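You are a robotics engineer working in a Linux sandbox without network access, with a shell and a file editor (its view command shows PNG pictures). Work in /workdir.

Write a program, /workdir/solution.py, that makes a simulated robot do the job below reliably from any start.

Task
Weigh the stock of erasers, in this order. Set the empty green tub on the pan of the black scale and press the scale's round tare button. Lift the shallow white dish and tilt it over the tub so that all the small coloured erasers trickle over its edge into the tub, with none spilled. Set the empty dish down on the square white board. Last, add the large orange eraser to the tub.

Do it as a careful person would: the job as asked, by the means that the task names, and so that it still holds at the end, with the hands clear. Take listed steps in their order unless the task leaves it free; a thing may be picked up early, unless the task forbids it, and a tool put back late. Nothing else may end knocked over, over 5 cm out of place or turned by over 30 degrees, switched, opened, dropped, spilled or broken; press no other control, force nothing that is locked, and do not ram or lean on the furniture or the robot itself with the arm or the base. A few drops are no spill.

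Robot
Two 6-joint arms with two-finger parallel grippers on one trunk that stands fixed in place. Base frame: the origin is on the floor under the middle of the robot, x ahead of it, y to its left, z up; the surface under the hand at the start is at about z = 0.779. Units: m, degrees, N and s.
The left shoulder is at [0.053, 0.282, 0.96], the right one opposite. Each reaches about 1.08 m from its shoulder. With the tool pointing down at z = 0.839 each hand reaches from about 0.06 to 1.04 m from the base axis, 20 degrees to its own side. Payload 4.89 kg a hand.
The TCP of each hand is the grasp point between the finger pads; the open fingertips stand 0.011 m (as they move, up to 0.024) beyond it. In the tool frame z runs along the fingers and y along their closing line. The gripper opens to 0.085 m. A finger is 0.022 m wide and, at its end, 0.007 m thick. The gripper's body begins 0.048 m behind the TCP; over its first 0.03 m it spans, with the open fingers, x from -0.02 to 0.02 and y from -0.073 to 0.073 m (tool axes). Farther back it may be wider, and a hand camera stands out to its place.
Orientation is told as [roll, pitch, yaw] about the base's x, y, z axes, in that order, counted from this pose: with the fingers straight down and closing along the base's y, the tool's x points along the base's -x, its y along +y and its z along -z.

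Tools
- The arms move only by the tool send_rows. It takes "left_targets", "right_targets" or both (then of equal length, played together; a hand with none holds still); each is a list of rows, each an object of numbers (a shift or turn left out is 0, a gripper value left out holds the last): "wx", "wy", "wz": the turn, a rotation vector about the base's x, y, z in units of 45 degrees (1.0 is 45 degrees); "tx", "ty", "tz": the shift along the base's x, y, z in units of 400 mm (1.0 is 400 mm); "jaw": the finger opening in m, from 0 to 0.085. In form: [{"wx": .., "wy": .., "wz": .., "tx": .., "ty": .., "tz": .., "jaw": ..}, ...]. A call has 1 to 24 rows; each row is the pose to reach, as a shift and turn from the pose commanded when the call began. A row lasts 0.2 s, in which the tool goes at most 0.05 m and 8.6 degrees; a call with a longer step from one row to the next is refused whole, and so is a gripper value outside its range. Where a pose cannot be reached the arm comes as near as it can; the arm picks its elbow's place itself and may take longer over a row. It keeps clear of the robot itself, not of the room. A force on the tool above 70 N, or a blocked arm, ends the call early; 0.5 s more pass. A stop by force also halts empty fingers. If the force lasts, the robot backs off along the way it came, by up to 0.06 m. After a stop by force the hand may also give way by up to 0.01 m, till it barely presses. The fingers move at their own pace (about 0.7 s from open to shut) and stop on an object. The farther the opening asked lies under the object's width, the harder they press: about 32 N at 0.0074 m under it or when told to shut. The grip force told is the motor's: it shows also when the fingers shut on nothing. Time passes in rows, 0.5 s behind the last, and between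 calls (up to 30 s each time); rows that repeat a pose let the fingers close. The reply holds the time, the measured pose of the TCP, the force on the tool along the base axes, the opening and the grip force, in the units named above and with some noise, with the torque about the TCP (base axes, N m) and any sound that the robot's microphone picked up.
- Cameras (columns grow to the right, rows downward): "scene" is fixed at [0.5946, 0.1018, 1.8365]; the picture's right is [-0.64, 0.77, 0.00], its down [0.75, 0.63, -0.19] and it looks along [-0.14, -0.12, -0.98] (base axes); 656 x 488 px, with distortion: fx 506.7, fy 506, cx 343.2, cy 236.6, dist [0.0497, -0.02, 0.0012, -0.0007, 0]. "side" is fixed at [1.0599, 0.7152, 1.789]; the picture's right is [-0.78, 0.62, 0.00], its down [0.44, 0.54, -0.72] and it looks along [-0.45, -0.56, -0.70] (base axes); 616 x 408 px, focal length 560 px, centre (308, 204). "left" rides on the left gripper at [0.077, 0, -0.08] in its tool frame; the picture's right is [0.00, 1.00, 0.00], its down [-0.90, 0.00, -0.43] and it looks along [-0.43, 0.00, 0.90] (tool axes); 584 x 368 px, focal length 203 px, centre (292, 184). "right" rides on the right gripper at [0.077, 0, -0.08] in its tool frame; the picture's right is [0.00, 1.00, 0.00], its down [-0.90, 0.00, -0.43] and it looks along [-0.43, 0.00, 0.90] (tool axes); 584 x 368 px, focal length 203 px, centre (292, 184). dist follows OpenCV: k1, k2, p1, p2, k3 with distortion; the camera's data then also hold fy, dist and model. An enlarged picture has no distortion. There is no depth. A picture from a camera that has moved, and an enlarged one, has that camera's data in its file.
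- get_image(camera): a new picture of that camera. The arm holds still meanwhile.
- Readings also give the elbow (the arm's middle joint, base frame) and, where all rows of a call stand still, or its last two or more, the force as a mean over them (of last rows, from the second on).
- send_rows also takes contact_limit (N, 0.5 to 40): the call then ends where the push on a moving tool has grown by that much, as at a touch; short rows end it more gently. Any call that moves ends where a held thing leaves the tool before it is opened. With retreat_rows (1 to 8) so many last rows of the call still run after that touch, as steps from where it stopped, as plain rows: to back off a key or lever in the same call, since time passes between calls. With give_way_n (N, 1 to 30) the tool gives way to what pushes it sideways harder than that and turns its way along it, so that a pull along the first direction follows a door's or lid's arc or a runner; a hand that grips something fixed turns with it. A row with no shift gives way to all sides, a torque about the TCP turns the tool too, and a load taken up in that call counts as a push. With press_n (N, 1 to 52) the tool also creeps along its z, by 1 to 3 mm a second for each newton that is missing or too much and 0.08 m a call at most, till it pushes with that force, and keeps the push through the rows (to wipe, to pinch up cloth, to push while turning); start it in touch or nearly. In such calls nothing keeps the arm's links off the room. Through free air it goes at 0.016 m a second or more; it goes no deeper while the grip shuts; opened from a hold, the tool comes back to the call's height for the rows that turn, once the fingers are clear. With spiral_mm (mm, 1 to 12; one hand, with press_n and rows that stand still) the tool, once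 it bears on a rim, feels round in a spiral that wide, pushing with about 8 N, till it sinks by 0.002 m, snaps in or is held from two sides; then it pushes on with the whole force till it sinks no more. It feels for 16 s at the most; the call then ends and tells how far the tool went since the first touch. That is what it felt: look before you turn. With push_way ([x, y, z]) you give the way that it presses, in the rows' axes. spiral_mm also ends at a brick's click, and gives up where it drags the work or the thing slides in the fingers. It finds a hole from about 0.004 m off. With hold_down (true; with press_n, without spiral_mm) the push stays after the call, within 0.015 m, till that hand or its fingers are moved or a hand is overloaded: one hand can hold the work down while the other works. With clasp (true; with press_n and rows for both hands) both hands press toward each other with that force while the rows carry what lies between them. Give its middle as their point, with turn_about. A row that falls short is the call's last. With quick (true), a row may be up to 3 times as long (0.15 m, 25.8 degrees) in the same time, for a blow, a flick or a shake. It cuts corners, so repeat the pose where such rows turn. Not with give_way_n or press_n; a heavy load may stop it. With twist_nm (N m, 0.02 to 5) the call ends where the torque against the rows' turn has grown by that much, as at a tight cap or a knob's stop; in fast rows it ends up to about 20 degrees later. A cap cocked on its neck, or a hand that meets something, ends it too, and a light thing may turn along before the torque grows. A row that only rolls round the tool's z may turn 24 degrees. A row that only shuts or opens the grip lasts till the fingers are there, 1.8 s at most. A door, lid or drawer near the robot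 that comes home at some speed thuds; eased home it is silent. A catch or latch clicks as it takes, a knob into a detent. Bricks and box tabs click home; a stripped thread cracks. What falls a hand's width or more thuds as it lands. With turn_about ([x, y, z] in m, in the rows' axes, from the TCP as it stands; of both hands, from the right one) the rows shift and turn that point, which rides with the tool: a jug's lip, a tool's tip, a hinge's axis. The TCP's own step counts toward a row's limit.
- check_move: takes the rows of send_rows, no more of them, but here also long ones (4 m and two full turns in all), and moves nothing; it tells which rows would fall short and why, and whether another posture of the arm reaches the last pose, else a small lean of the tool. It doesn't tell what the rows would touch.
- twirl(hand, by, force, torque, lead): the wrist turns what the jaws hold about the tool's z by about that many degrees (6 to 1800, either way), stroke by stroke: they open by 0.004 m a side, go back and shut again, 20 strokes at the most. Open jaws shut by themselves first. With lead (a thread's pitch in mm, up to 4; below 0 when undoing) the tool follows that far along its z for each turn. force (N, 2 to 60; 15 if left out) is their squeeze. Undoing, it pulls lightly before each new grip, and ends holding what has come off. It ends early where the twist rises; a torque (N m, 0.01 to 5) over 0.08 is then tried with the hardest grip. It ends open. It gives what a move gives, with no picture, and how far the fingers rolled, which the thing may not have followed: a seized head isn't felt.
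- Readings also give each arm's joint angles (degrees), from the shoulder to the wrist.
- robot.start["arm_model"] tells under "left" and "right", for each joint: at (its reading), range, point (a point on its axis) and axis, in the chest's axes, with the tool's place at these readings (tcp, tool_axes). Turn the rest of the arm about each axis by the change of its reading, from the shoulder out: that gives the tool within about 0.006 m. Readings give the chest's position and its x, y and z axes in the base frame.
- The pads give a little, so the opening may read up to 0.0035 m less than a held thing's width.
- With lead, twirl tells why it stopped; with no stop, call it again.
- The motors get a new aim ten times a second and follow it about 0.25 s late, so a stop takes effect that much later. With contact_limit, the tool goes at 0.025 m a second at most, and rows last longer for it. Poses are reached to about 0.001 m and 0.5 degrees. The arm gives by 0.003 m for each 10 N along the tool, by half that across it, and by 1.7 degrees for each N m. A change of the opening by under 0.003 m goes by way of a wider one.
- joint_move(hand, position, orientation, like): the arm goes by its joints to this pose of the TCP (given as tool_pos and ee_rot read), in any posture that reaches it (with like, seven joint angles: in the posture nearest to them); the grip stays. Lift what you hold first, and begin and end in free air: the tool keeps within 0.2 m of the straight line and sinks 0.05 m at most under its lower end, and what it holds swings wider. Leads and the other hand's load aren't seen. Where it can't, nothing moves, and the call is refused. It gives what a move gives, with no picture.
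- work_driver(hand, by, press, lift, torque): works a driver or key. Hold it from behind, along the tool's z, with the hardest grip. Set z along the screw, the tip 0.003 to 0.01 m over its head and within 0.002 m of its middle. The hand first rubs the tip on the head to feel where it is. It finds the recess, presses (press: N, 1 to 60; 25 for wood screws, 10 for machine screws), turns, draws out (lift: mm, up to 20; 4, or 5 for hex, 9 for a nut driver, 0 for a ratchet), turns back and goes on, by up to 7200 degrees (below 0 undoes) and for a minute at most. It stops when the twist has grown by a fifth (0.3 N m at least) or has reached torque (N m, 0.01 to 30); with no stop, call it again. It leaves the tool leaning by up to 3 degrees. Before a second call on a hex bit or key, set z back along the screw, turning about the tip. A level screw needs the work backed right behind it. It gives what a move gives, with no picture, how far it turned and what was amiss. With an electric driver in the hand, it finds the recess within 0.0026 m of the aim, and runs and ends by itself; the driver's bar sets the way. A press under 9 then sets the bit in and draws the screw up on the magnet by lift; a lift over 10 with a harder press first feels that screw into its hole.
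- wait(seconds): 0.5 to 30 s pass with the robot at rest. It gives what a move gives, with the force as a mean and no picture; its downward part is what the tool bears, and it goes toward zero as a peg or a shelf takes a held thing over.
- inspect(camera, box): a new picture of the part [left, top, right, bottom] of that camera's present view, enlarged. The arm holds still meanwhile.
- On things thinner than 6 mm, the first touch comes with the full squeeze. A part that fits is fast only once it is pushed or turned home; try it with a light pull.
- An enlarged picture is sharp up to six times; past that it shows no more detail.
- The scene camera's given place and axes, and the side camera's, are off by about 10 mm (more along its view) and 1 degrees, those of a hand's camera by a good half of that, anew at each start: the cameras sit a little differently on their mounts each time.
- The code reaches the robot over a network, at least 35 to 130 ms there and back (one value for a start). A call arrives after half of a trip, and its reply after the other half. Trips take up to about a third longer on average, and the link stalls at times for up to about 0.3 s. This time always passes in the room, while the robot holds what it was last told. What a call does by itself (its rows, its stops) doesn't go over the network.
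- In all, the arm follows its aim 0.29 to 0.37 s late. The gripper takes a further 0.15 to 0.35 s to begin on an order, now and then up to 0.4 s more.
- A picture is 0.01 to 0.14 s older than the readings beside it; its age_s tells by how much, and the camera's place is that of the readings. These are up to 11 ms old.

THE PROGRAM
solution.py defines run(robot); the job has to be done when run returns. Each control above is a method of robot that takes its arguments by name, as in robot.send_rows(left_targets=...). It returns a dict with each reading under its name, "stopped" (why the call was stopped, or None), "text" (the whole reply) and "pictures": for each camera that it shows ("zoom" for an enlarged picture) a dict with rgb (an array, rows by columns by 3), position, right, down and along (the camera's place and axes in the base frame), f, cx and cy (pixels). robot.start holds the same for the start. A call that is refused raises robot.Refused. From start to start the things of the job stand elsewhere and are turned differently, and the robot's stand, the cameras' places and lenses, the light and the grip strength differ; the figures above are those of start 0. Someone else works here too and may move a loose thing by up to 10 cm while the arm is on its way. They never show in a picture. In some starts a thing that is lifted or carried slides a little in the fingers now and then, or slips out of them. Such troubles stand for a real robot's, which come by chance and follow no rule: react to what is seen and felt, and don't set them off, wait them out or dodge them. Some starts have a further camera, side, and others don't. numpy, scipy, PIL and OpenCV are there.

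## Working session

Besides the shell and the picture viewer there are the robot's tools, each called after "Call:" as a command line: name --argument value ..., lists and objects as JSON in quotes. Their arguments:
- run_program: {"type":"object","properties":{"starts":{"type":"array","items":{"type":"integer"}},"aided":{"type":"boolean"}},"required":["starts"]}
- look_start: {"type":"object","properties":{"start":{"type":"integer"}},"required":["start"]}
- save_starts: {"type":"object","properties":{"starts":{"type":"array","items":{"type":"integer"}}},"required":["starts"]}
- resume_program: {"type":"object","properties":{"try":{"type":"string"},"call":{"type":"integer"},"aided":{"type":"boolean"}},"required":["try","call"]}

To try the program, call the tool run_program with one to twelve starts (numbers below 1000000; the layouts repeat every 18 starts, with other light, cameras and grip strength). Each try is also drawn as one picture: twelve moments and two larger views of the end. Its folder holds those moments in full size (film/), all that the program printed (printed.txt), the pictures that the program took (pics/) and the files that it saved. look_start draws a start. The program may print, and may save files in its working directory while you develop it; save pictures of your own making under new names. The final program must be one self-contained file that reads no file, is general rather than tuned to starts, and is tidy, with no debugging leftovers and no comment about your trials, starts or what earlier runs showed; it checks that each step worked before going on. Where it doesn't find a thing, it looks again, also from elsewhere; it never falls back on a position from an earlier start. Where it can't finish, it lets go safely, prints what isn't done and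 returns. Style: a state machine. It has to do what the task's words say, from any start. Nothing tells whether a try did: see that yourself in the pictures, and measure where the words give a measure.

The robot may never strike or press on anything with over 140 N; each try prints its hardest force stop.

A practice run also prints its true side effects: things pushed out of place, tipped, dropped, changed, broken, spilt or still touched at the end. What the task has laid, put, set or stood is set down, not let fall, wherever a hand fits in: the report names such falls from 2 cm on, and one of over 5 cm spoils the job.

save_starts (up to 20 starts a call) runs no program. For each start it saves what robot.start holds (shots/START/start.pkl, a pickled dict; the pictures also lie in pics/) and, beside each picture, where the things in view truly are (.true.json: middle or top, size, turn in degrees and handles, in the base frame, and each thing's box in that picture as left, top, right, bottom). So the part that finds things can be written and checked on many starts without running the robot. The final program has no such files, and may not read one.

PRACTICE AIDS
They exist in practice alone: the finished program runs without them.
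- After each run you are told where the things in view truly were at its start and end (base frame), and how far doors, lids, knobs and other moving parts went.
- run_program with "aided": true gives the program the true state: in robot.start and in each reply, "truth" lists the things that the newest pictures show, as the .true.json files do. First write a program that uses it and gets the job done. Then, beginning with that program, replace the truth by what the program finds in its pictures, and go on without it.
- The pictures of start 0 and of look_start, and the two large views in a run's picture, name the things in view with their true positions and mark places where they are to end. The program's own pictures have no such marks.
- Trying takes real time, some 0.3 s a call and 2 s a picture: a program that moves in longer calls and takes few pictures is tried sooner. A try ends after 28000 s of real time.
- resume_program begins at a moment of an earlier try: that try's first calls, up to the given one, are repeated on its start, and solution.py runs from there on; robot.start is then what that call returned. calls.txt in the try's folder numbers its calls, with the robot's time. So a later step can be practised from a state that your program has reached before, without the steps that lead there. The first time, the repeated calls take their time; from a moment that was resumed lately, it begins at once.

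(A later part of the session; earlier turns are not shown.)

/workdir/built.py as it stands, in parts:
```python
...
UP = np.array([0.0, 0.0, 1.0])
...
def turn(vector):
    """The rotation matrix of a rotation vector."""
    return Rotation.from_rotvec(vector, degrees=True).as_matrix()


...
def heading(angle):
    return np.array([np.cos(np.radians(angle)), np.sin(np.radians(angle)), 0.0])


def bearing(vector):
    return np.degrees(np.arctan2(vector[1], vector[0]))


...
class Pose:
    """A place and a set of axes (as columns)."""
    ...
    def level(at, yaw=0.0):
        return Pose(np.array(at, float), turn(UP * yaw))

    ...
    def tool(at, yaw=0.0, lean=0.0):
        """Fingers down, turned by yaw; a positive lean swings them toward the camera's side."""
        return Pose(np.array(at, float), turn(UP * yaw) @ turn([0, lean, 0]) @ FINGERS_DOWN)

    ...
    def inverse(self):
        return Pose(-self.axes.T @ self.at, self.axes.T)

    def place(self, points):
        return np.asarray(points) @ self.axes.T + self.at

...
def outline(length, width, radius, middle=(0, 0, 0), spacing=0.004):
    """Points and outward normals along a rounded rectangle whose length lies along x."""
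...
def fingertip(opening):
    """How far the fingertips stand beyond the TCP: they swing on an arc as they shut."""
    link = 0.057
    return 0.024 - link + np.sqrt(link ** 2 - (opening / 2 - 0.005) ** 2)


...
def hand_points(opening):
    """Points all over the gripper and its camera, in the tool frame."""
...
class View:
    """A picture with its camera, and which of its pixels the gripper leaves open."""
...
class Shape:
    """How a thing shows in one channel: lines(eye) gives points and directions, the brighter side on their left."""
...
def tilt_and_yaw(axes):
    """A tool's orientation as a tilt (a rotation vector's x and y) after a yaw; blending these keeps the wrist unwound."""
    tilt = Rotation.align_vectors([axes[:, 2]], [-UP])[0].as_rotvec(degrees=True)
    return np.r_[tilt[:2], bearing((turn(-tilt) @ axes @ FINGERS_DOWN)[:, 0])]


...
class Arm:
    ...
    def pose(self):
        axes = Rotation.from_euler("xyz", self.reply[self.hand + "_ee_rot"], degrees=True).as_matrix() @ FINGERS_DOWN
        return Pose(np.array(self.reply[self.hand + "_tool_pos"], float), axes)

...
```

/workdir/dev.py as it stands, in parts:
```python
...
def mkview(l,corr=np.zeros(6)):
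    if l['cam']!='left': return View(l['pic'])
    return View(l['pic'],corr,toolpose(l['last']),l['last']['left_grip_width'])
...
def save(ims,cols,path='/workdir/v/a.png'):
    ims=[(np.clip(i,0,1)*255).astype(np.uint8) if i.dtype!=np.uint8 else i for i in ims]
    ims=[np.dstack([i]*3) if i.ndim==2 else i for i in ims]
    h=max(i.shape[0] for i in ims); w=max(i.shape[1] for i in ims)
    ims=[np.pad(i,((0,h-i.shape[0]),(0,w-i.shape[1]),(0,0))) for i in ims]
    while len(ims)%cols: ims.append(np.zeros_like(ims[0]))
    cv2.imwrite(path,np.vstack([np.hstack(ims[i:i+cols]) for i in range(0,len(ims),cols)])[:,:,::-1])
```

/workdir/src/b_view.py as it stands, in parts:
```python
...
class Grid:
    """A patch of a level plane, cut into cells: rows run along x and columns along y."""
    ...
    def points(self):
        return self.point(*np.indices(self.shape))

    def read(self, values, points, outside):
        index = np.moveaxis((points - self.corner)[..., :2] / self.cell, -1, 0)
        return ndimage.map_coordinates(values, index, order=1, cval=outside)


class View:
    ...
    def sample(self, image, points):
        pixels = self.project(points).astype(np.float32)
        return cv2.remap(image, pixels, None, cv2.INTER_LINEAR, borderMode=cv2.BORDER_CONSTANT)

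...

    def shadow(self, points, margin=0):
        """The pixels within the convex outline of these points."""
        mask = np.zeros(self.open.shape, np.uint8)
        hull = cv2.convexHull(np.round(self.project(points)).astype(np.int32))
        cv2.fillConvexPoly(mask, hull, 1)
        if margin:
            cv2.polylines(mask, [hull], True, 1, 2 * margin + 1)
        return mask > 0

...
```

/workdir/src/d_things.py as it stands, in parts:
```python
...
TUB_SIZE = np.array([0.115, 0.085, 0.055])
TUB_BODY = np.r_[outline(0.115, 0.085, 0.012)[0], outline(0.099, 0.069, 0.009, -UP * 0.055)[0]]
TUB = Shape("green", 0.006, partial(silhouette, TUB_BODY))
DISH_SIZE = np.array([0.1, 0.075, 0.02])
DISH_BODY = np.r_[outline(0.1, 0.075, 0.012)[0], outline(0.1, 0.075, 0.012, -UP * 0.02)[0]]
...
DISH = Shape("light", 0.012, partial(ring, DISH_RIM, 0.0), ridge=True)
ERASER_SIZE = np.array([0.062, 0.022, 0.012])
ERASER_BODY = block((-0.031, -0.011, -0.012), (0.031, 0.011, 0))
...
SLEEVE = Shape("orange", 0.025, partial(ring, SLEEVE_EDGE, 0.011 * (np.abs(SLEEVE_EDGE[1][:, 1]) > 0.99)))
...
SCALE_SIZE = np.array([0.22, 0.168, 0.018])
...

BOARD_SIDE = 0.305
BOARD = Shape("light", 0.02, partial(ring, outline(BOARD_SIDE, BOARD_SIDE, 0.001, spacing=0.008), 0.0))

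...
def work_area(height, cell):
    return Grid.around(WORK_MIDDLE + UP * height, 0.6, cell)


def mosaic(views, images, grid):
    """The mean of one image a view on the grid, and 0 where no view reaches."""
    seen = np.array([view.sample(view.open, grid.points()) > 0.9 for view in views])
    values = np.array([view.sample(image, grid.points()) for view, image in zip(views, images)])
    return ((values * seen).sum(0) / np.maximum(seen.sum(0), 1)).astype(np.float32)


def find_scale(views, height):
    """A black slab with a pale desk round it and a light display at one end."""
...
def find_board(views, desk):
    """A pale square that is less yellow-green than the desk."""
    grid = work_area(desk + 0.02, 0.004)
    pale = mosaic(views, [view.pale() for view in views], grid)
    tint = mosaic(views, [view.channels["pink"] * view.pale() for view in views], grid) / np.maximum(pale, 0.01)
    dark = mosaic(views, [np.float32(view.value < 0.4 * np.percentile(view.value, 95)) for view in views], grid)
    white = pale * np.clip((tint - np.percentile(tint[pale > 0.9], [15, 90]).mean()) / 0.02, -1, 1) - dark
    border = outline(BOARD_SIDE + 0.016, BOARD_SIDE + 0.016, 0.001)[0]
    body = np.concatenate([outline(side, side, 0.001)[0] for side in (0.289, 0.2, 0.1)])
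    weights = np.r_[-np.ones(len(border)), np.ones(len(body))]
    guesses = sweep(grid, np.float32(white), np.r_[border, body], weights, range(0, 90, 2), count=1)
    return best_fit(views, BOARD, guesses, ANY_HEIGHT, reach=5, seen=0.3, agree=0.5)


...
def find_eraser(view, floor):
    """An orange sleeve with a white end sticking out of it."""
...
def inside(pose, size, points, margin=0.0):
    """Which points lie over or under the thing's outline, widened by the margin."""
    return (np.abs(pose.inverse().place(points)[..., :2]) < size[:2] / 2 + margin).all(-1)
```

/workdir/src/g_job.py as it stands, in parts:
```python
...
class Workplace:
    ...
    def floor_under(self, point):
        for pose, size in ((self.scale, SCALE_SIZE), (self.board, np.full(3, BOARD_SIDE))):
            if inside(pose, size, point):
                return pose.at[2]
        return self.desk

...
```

View /workdir/v/a.png

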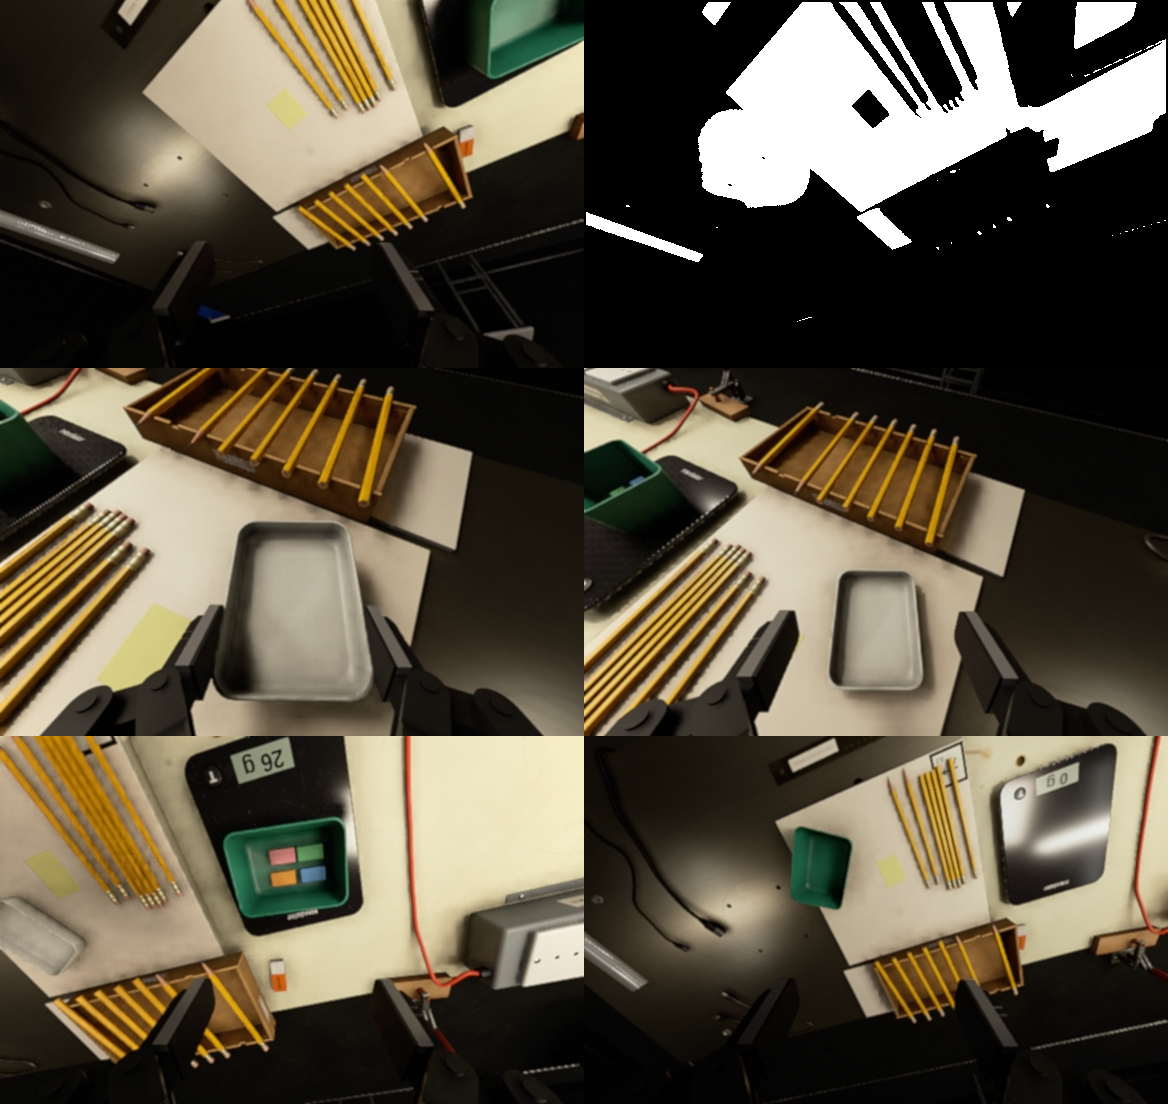

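```bash
cd /workdir && python - <<'E'
import json,glob
for s in range(18):
    T={}
    for f in glob.glob(f'shots/{s}/**/*.true.json',recursive=True):
        d=json.load(open(f))
        for t in (d if isinstance(d,list) else d.get('things',d.get('truth',[]))): T.setdefault(t['name'],t)
    if s==0: print(list(T))
    sc=T.get('kitchen scale tare button',{}).get('centre')
    def r(n):
        t=T.get(n)
        if not t: return n[:6]+' -'
        c=t.get('centre') or t.get('top')
        return '%s (%.3f,%.3f) %4.0f'%(n[-6:],c[0]-sc[0]+0.554,c[1]-sc[1]+0.125,t.get('yaw') or 0) if sc else '%s abs %s %s'%(n,c,t.get('yaw'))
    print(s,sc,*[r(n) for n in ('small parts tub','eraser dish','eraser','square work board')],sep=' | ')
E
```

```text
['small parts tub', 'kitchen scale pan', 'kitchen scale tare button', 'eraser dish', 'small block eraser', 'square work board', 'eraser', 'shavings bin', 'electric pencil sharpener', 'small barrel plug', 'steel ruler', 'sharpened pencil']
0 | [0.554, 0.125, 0.779] | ts tub (0.512,-0.168)   53 | r dish (0.420,0.180)  -90 | eraser (0.797,0.152)  -51 |  board (0.611,-0.101)  -89
1 | [0.554, 0.075, 0.779] | ts tub (0.603,-0.148)   -2 | r dish (0.420,0.180)  -90 | eraser (0.846,0.174)   30 |  board (0.611,-0.101)  -89
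2 | [0.604, 0.125, 0.779] | ts tub (0.569,-0.197)  -23 | r dish (0.420,0.180)  -90 | eraser (0.843,0.226)  -86 |  board (0.611,-0.101)  -89
3 | [0.554, 0.125, 0.779] | ts tub (0.605,-0.194)    0 | r dish (0.420,0.180)  -90 | eraser (0.808,0.222)  -13 |  board (0.611,-0.101)  -89
4 | [0.604, 0.125, 0.779] | ts tub (0.660,-0.183)    6 | r dish (0.420,0.180)  -90 | eraser (0.810,0.128)    6 |  board (0.611,-0.101)  -89
5 | [0.654, 0.125, 0.779] | ts tub (0.562,-0.166)    6 | r dish (0.420,0.180)  -90 | eraser (0.844,0.140)    2 |  board (0.611,-0.101)  -89
6 | [0.604, 0.125, 0.779] | ts tub (0.672,-0.171)  -10 | r dish (0.420,0.180)  -90 | eraser (0.848,0.275)  -97 |  board (0.611,-0.101)  -89
7 | [0.604, 0.075, 0.779] | ts tub (0.623,-0.194) -100 | r dish (0.420,0.180)  -90 | eraser (0.865,0.218)  -62 |  board (0.611,-0.101)  -89
8 | [0.604, 0.125, 0.779] | ts tub (0.646,-0.200) -130 | r dish (0.420,0.180)  -90 | eraser (0.832,0.230) -100 |  board (0.611,-0.101)  -89
9 | [0.554, 0.125, 0.779] | ts tub (0.648,-0.200) -152 | r dish (0.420,0.180)  -90 | eraser (0.852,0.221)  -77 |  board (0.611,-0.101)  -89
10 | [0.654, 0.125, 0.779] | ts tub (0.665,-0.185)  -95 | r dish (0.420,0.180)  -90 | eraser (0.795,0.230)   88 |  board (0.611,-0.101)  -89
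11 | [0.654, 0.125, 0.779] | ts tub (0.640,-0.181)  -67 | r dish (0.420,0.180)  -90 | eraser (0.840,0.272)  -43 |  board (0.612,-0.101)  -89
12 | [0.654, 0.175, 0.779] | ts tub (0.554,-0.196)  -67 | r dish (0.420,0.180)  -90 | eraser (0.805,0.173) -102 |  board (0.611,-0.101)  -89
13 | [0.554, 0.075, 0.779] | ts tub (0.523,-0.149) -101 | r dish (0.420,0.180)  -90 | eraser (0.862,0.203)   24 |  board (0.611,-0.101)  -89
14 | [0.654, 0.175, 0.779] | ts tub (0.553,-0.205)  -33 | r dish (0.420,0.180)  -90 | eraser (0.833,0.116)  170 |  board (0.611,-0.101)  -89
15 | [0.654, 0.075, 0.779] | ts tub (0.618,-0.200)  -48 | r dish (0.420,0.180)  -90 | eraser (0.857,0.207)  -97 |  board (0.611,-0.101)  -89
16 | [0.554, 0.075, 0.779] | ts tub (0.631,-0.169) -160 | r dish (0.420,0.180)  -90 | eraser (0.878,0.182)   69 |  board (0.611,-0.101)  -89
17 | [0.554, 0.125, 0.779] | ts tub (0.549,-0.213)  -11 | r dish (0.420,0.180)  -90 | eraser (0.859,0.150)   33 |  board (0.611,-0.101)  -89
```

```bash
cd /workdir && ls shots/0 shots/0/pics 2>/dev/null | head -20; python - <<'E'
from dev import *
import json
print([t for t in json.load(open(glob.glob('shots/0/**/*left*.true.json',recursive=True)[0])).get('things',[])][:0])
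for s in list(range(18))+list(range(100,120)):
    st=pickle.load(open(f'shots/{s}/start.pkl','rb'))
    v=View(st['pictures']['left'])
    d=json.load(open(glob.glob(f'shots/{s}/**/*left*.true.json',recursive=True)[0]))
    T=d if isinstance(d,list) else d.get('things',d.get('truth'))
    out=[]
    for t in T:
        if t['name'] in('eraser','small block eraser'):
            l,tp,r,b=[int(x) for x in t['box']]
            m=v.saturation[tp:b+1,l:r+1]; h=v.hue[tp:b+1,l:r+1]; val=v.value[tp:b+1,l:r+1]
            if m.size<4: continue
            k=m>=np.percentile(m,85)
            out.append('%s h%.0f s%.2f v%.2f'%(t['name'][:2],np.median(h[k]),np.median(m[k]),np.median(val[k])))
    print(s,out)
E
```

```text
shots/0:
pics
start.pkl

shots/0/pics:
000_left.json
000_left.png
000_left.true.json
000_right.json
000_right.png
000_right.true.json
000_scene.json
000_scene.png
000_scene.true.json
000_side.json
000_side.png
000_side.true.json
[]
0 ['sm h1 s0.30 v0.84', 'sm h121 s0.32 v0.73', 'sm h36 s0.65 v0.86', 'sm h207 s0.38 v0.79', 'er h28 s0.85 v0.75']
1 ['sm h14 s0.37 v0.56', 'sm h106 s0.34 v0.74', 'sm h37 s0.61 v0.87', 'sm h207 s0.31 v0.79', 'er h27 s0.89 v0.70']
2 ['sm h10 s0.31 v0.82', 'sm h116 s0.33 v0.89', 'sm h40 s0.62 v1.00', 'sm h204 s0.36 v0.95', 'er h27 s0.98 v0.75']
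3 ['sm h4 s0.36 v0.72', 'sm h113 s0.35 v0.58', 'sm h34 s0.69 v0.75', 'sm h209 s0.36 v0.65', 'er h27 s0.88 v0.75']
4 ['sm h8 s0.32 v0.91', 'sm h108 s0.33 v0.86', 'sm h38 s0.60 v1.00', 'sm h207 s0.31 v0.92', 'er h26 s0.89 v0.94']
5 ['sm h10 s0.36 v0.82', 'sm h104 s0.37 v0.69', 'sm h35 s0.65 v0.84', 'sm h205 s0.30 v0.72', 'er h26 s0.87 v0.75']
6 ['sm h10 s0.38 v0.73', 'sm h104 s0.35 v0.71', 'sm h35 s0.64 v0.88', 'sm h206 s0.30 v0.76', 'er h25 s0.91 v0.74']
7 ['sm h6 s0.41 v0.85', 'sm h109 s0.37 v0.66', 'sm h31 s0.74 v0.87', 'sm h209 s0.35 v0.71', 'er h25 s0.92 v0.70']
8 ['sm h10 s0.34 v0.86', 'sm h106 s0.35 v0.84', 'sm h37 s0.61 v0.99', 'sm h207 s0.30 v0.89', 'er h27 s0.87 v0.87']
9 ['sm h8 s0.41 v0.82', 'sm h105 s0.38 v0.65', 'sm h33 s0.72 v0.85', 'sm h206 s0.31 v0.69', 'er h25 s0.94 v0.73']
10 ['sm h5 s0.40 v0.80', 'sm h111 s0.38 v0.63', 'sm h33 s0.74 v0.82', 'sm h209 s0.37 v0.69', 'er h25 s0.96 v0.67']
11 ['sm h16 s0.34 v0.60', 'sm h104 s0.32 v0.86', 'sm h33 s0.56 v0.56', 'sm h206 s0.29 v0.91', 'er h27 s0.82 v0.83']
12 ['sm h12 s0.36 v0.84', 'sm h100 s0.35 v0.82', 'sm h36 s0.60 v0.97', 'sm h205 s0.26 v0.85', 'er h26 s0.82 v0.88']
13 ['sm h13 s0.33 v0.72', 'sm h104 s0.34 v0.75', 'sm h35 s0.62 v0.87', 'sm h206 s0.29 v0.79', 'er h26 s0.80 v0.80']
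14 ['sm h6 s0.36 v0.84', 'sm h114 s0.36 v0.70', 'sm h34 s0.71 v0.85', 'sm h206 s0.37 v0.74', 'er h24 s0.84 v0.66']
15 ['sm h15 s0.33 v0.71', 'sm h100 s0.33 v0.80', 'sm h38 s0.53 v0.91', 'sm h204 s0.25 v0.82', 'er h26 s0.77 v0.82']
16 ['sm h12 s0.41 v0.57', 'sm h103 s0.37 v0.60', 'sm h36 s0.66 v0.89', 'sm h207 s0.34 v0.77', 'er h25 s0.94 v0.71']
17 ['sm h6 s0.35 v1.00', 'sm h112 s0.36 v0.84', 'sm h36 s0.69 v1.00', 'sm h209 s0.36 v0.89', 'er h24 s0.83 v0.85']
100 ['sm h18 s0.34 v0.65', 'sm h101 s0.35 v0.83', 'sm h37 s0.58 v0.95', 'sm h206 s0.27 v0.86', 'er h27 s0.88 v0.85']
101 ['sm h4 s0.33 v0.87', 'sm h113 s0.32 v0.73', 'sm h30 s0.82 v0.41', 'sm h208 s0.34 v0.79', 'er h25 s0.89 v0.69']
102 ['sm h7 s0.33 v0.98', 'sm h113 s0.34 v0.89', 'sm h38 s0.67 v1.00', 'sm h208 s0.35 v0.94', 'er h26 s0.86 v0.95']
103 ['sm h5 s0.33 v0.95', 'sm h115 s0.33 v0.80', 'sm h35 s0.65 v0.97', 'sm h207 s0.35 v0.87', 'er h25 s0.81 v0.84']
104 ['sm h9 s0.33 v0.85', 'sm h108 s0.34 v0.84', 'sm h37 s0.60 v1.00', 'sm h206 s0.31 v0.91', 'er h26 s0.88 v0.88']
105 ['sm h19 s0.31 v0.64', 'sm h101 s0.31 v0.89', 'sm h40 s0.47 v0.96', 'sm h205 s0.24 v0.92', 'er h27 s0.80 v0.84']
106 ['sm h14 s0.41 v0.65', 'sm h106 s0.37 v0.77', 'sm h34 s0.68 v0.97', 'sm h208 s0.33 v0.82', 'er h25 s0.92 v0.78']
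107 ['sm h10 s0.43 v0.91', 'sm h101 s0.39 v0.74', 'sm h33 s0.72 v0.94', 'sm h207 s0.29 v0.75', 'er h25 s0.90 v0.79']
108 ['sm h11 s0.34 v0.60', 'sm h112 s0.34 v0.70', 'sm h36 s0.65 v0.85', 'sm h208 s0.36 v0.77', 'er h27 s0.89 v0.75']
109 ['sm h15 s0.44 v0.63', 'sm h103 s0.39 v0.75', 'sm h33 s0.72 v0.99', 'sm h206 s0.31 v0.80', 'er h25 s0.90 v0.89']
110 ['sm h9 s0.36 v0.95', 'sm h111 s0.36 v0.82', 'sm h36 s0.68 v0.97', 'sm h205 s0.34 v0.85', 'er h27 s0.91 v0.82']
111 ['sm h12 s0.38 v0.92', 'sm h99 s0.37 v0.83', 'sm h37 s0.62 v1.00', 'sm h205 s0.27 v0.86', 'er h26 s0.86 v0.91']
112 ['sm h20 s0.41 v0.72', 'sm h96 s0.39 v0.82', 'sm h36 s0.64 v0.98', 'sm h199 s0.23 v0.79', 'er h27 s0.92 v0.91']
113 ['sm h8 s0.41 v0.89', 'sm h101 s0.38 v0.70', 'sm h29 s0.73 v0.44', 'sm h208 s0.29 v0.75', 'er h25 s0.94 v0.80']
114 ['sm h7 s0.38 v0.86', 'sm h109 s0.37 v0.71', 'sm h34 s0.71 v0.88', 'sm h207 s0.35 v0.76', 'er h25 s0.87 v0.72']
115 ['sm h11 s0.42 v0.89', 'sm h102 s0.40 v0.73', 'sm h34 s0.72 v0.90', 'sm h204 s0.29 v0.73', 'er h26 s0.90 v0.75']
116 ['sm h9 s0.34 v0.97', 'sm h107 s0.35 v0.84', 'sm h36 s0.64 v0.99', 'sm h205 s0.31 v0.87', 'er h27 s0.86 v0.85']
117 ['sm h18 s0.37 v0.80', 'sm h98 s0.36 v0.84', 'sm h37 s0.60 v0.98', 'sm h202 s0.24 v0.84', 'er h27 s0.86 v0.88']
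118 ['sm h7 s0.28 v0.73', 'sm h123 s0.32 v0.75', 'sm h36 s0.62 v0.88', 'sm h209 s0.39 v0.82', 'er h27 s0.98 v0.67']
119 ['sm h3 s0.34 v0.85', 'sm h114 s0.34 v0.70', 'sm h34 s0.66 v0.87', 'sm h208 s0.35 v0.76', 'er h26 s0.84 v0.74']
```

```bash
cd /workdir && cp -r src src_v1 && python - <<'E'
import re
p='src/b_view.py'; s=open(p).read()
s=s.replace('''    def shadow(self, points, margin=0):''','''    def colourless(self):
        """1 where an open pixel is black, grey or white, else 0."""
        return self.open * ((self.saturation - 0.3) * self.value < 0.03)

    def shadow(self, points, margin=0):''')
open(p,'w').write(s)
E
cat > src/e_plan.py <<'E'


# ---------------------------------------------------------------- grips and the room they need

@dataclass(frozen=True, eq=False)
class Grip:
    hand: Pose          # the tool in the thing's frame
    hover: Pose         # where it waits before, with the thing in plain view
    opening: float      # the fingers' gap on the way in
    squeeze: float      # the gap asked for while holding
    width: float        # the gap that shows that the thing is held
    cost: float


def tub_grips():
    """Pinch the middle of one wall, slanted as the wall is."""
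    for quarter, side, (lean, cost) in product(range(4), (-90, 90), ((-25, 0), (-5, 2))):
        out = heading(90 * quarter)
        upright = Pose.tool(out * (TUB_SIZE[quarter % 2] / 2 - 0.0015) - UP * 0.006, 90 * quarter + side, lean)
        hand = Pose(upright.at, turn(np.cross(UP, out) * 5.5) @ upright.axes)
        yield Grip(hand, hand + UP * 0.075, 0.04, 0.0, 0.003, cost)


def dish_grips():
    """Span the dish from its rear end with a low hand, so that it can pour over its front end."""
    for lean, cost in ((55, 0), (40, 2)):
        hand = Pose.tool([-0.025, 0, -0.001], 180, lean)
        yield Grip(hand, hand + [-0.03, 0, 0.04], 0.085, 0.06, DISH_SIZE[1], cost)


def eraser_grips():
    """Span the eraser across or along, with the fingertips just off the desk."""
    for quarter, lean in product(range(4), (-20, -5, 10)):
        width, slant = ERASER_SIZE[1 - quarter % 2], np.radians(lean)
        height = fingertip(width) * np.cos(slant) + 0.011 * abs(np.sin(slant)) + 0.0025 - ERASER_SIZE[2]
        hand = Pose.tool(heading(90 * quarter) * 0.012 * np.sin(slant) + UP * height, 90 * quarter, lean)
        yield Grip(hand, hand + UP * 0.085, width + 0.018, 0.0, width, 2 * (quarter % 2) + (lean + 20) / 30)


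@dataclass(frozen=True, eq=False)
class Thing:
    name: str
    size: np.ndarray
    body: np.ndarray
    shape: Shape
    grips: tuple
    ends_alike: bool
    shyness: float      # what it costs a grip to come close to other things


THE_TUB = Thing("tub", TUB_SIZE, TUB_BODY, TUB, tuple(tub_grips()), True, 10)
THE_DISH = Thing("dish", DISH_SIZE, DISH_BODY, DISH, tuple(dish_grips()), True, 0)
THE_ERASER = Thing("large eraser", ERASER_SIZE, ERASER_BODY, SLEEVE, tuple(eraser_grips()), False, 10)


class Clutter:
    """The space just over the desk that no picture has yet shown to be empty."""

    def __init__(self, views, desk, scale):
        self.plane = work_area(desk, 0.005)
        patches, _ = ndimage.label(mosaic(views, [view.pale() for view in views], self.plane) > 0.7)
        largest = np.uint8(patches == np.argmax(np.bincount(patches.ravel())[1:]) + 1)
        self.desk_top = cv2.fillConvexPoly(np.float32(largest), cv2.convexHull(cv2.findNonZero(largest)), 1)
        self.points = np.concatenate([self.plane.points() + UP * rise for rise in np.arange(0.005, 0.09, 0.005)])
        self.scale = inside(scale, SCALE_SIZE, self.points) & (self.points[..., 2] < scale.at[2] + 0.002)
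        self.unknown = ~inside(scale, SCALE_SIZE, self.points, margin=0.01)
        for view in views:
            self.carve(view)

    def carve(self, view):
        """A line of sight is free if it ends on the pale desk, or passes its edge and meets nothing coloured."""
        eye = view.camera.at
        ends = eye + (self.points - eye) * (self.plane.corner[2] - eye[2]) / (self.points[..., 2:] - eye[2])
        pale, colourless = (view.sample(cv2.erode(mask, None), self.points) for mask in (view.pale(), view.colourless()))
        self.unknown &= np.where(self.plane.read(self.desk_top, ends, 0) > 0.5, pale, colourless) < 0.5

    def around(self, thing, pose, others):
        """A search tree of all that may stand near the thing, with the other things' points."""
        taken = (self.unknown | self.scale) & ~inside(pose, thing.size, self.points, margin=0.012)
        taken &= np.linalg.norm(self.points - pose.at, axis=-1) < 0.25
        return cKDTree(np.concatenate([self.points[taken], *others]))


def crowding(obstacles, hand, opening):
    """0 for a hand with room all round, 1 for one that touches, and more the deeper it is in the obstacles."""
    room = 0.015
    gaps = np.minimum(obstacles.query(hand.place(hand_points(opening)), distance_upper_bound=room)[0], room)
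    return (1 - gaps.min() / room) ** 2 + np.sqrt((gaps < 0.004).mean() * 10)


def dish_spots(view, board, shoulder):
    """Poses for the dish on the bare part of the board, those with room and near its middle first."""
    grid = Grid.around([0, 0, 0], BOARD_SIZE[0] / 2, 0.002)
    bare = np.pad(view.sample(view.pale(), board.place(grid.points())) > 0.5, 1)
    room = ndimage.distance_transform_edt(bare)[1:-1, 1:-1] * grid.cell
    footprint = np.concatenate([outline(0.1 * share, 0.095 * share, 0.012 * share, spacing=0.01)[0]
                                for share in (1, 0.7, 0.4, 0.1)])
    spots = []
    for middle, swing in product(board.place(grid.points()[::5, ::5].reshape(-1, 3)), (85, 65, 45)):
        spot = Pose.level(middle + UP * DISH_SIZE[2], bearing(middle - shoulder) + swing)
        gap = grid.read(room, board.inverse().place(spot.place(footprint)), 0).min()
        away = 0.3 * np.linalg.norm(middle - board.at) + 0.05 * np.linalg.norm(middle - shoulder)
        if gap > 0.004:
            spots.append((away + 0.0001 * abs(swing - 65) - min(gap, 0.01), spot))
    return [spot for _, spot in sorted(spots, key=lambda entry: entry[0])]
E
python - <<'E'
p='/workdir/src/d_things.py'; s=open(p).read()
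s=s.replace('''BOARD_SIDE = 0.305
BOARD = Shape("light", 0.02, partial(ring, outline(BOARD_SIDE, BOARD_SIDE, 0.001, spacing=0.008), 0.0))''','''BOARD_SIZE = np.array([0.305, 0.305, 0.006])
BOARD = Shape("light", 0.02, partial(ring, outline(*BOARD_SIZE[:2], 0.001, spacing=0.008), 0.0))''')
s=s.replace("outline(BOARD_SIDE + 0.016, BOARD_SIDE + 0.016, 0.001)","outline(*BOARD_SIZE[:2] + 0.016, 0.001)")
open(p,'w').write(s)
E
sed -i 's/np.full(3, BOARD_SIDE)/BOARD_SIZE/' src/g_job.py
cat > t_clut.py <<'E'
from dev import *
L=pickle.load(open(sys.argv[1]+'/log.pkl','rb')); n=int(sys.argv[2]); mount=L[n]['mount']
V=[mkview(l,mount) for l in L[:7]]
sc=find_scale(V,0.779); desk=sc.at[2]-0.018; t=time.time(); c=Clutter(V,desk,sc); print(time.time()-t)
for l in L[7:n+1]:
    if not l['held']: c.carve(mkview(l,mount))
v=mkview(L[n],mount); e=find_eraser(v,desk)
H=((c.unknown|c.scale)*(c.points[...,2]-desk)).reshape(17,241,241).max(0)
im=cv2.applyColorMap((H/0.09*255).astype(np.uint8),cv2.COLORMAP_JET)[...,::-1].copy()
edge=cv2.morphologyEx(c.desk_top,cv2.MORPH_GRADIENT,None)>0; im[edge]=255
tree=c.around(THE_ERASER,e,[])
for i,g in enumerate(THE_ERASER.grips):
    h=e@g.hand; print(i,np.round(tilt_and_yaw(h.axes)),g.width,round(tree.query(h.place(hand_points(g.opening)))[0].min(),4),round(crowding(tree,h,g.opening),2))
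save([cv2.resize(im[50:230,40:220],None,fx=4,fy=4,interpolation=cv2.INTER_NEAREST),np.vstack([v.rgb,np.dstack([v.colourless()]*3)])],2)
E
python t_clut.py runs/007_start14 26
```

```text
1.8214192390441895
0 [  4.  20. 170.] 0.022 0.0004 2.17
1 [  1.   5. 170.] 0.022 0.0003 2.13
2 [ -2. -10. 170.] 0.022 0.0002 2.06
3 [ -20.    4. -100.] 0.062 0.0012 1.02
4 [  -5.    1. -100.] 0.062 0.0008 1.28
5 [  10.   -2. -100.] 0.062 0.0005 1.77
6 [ -4. -20. -10.] 0.022 0.0002 2.01
7 [ -1.  -5. -10.] 0.022 0.0003 2.06
8 [  2.  10. -10.] 0.022 0.0002 2.15
9 [20. -4. 80.] 0.062 0.0005 2.18
10 [ 5. -1. 80.] 0.062 0.0003 1.72
11 [-10.   2.  80.] 0.062 0.002 0.91
```

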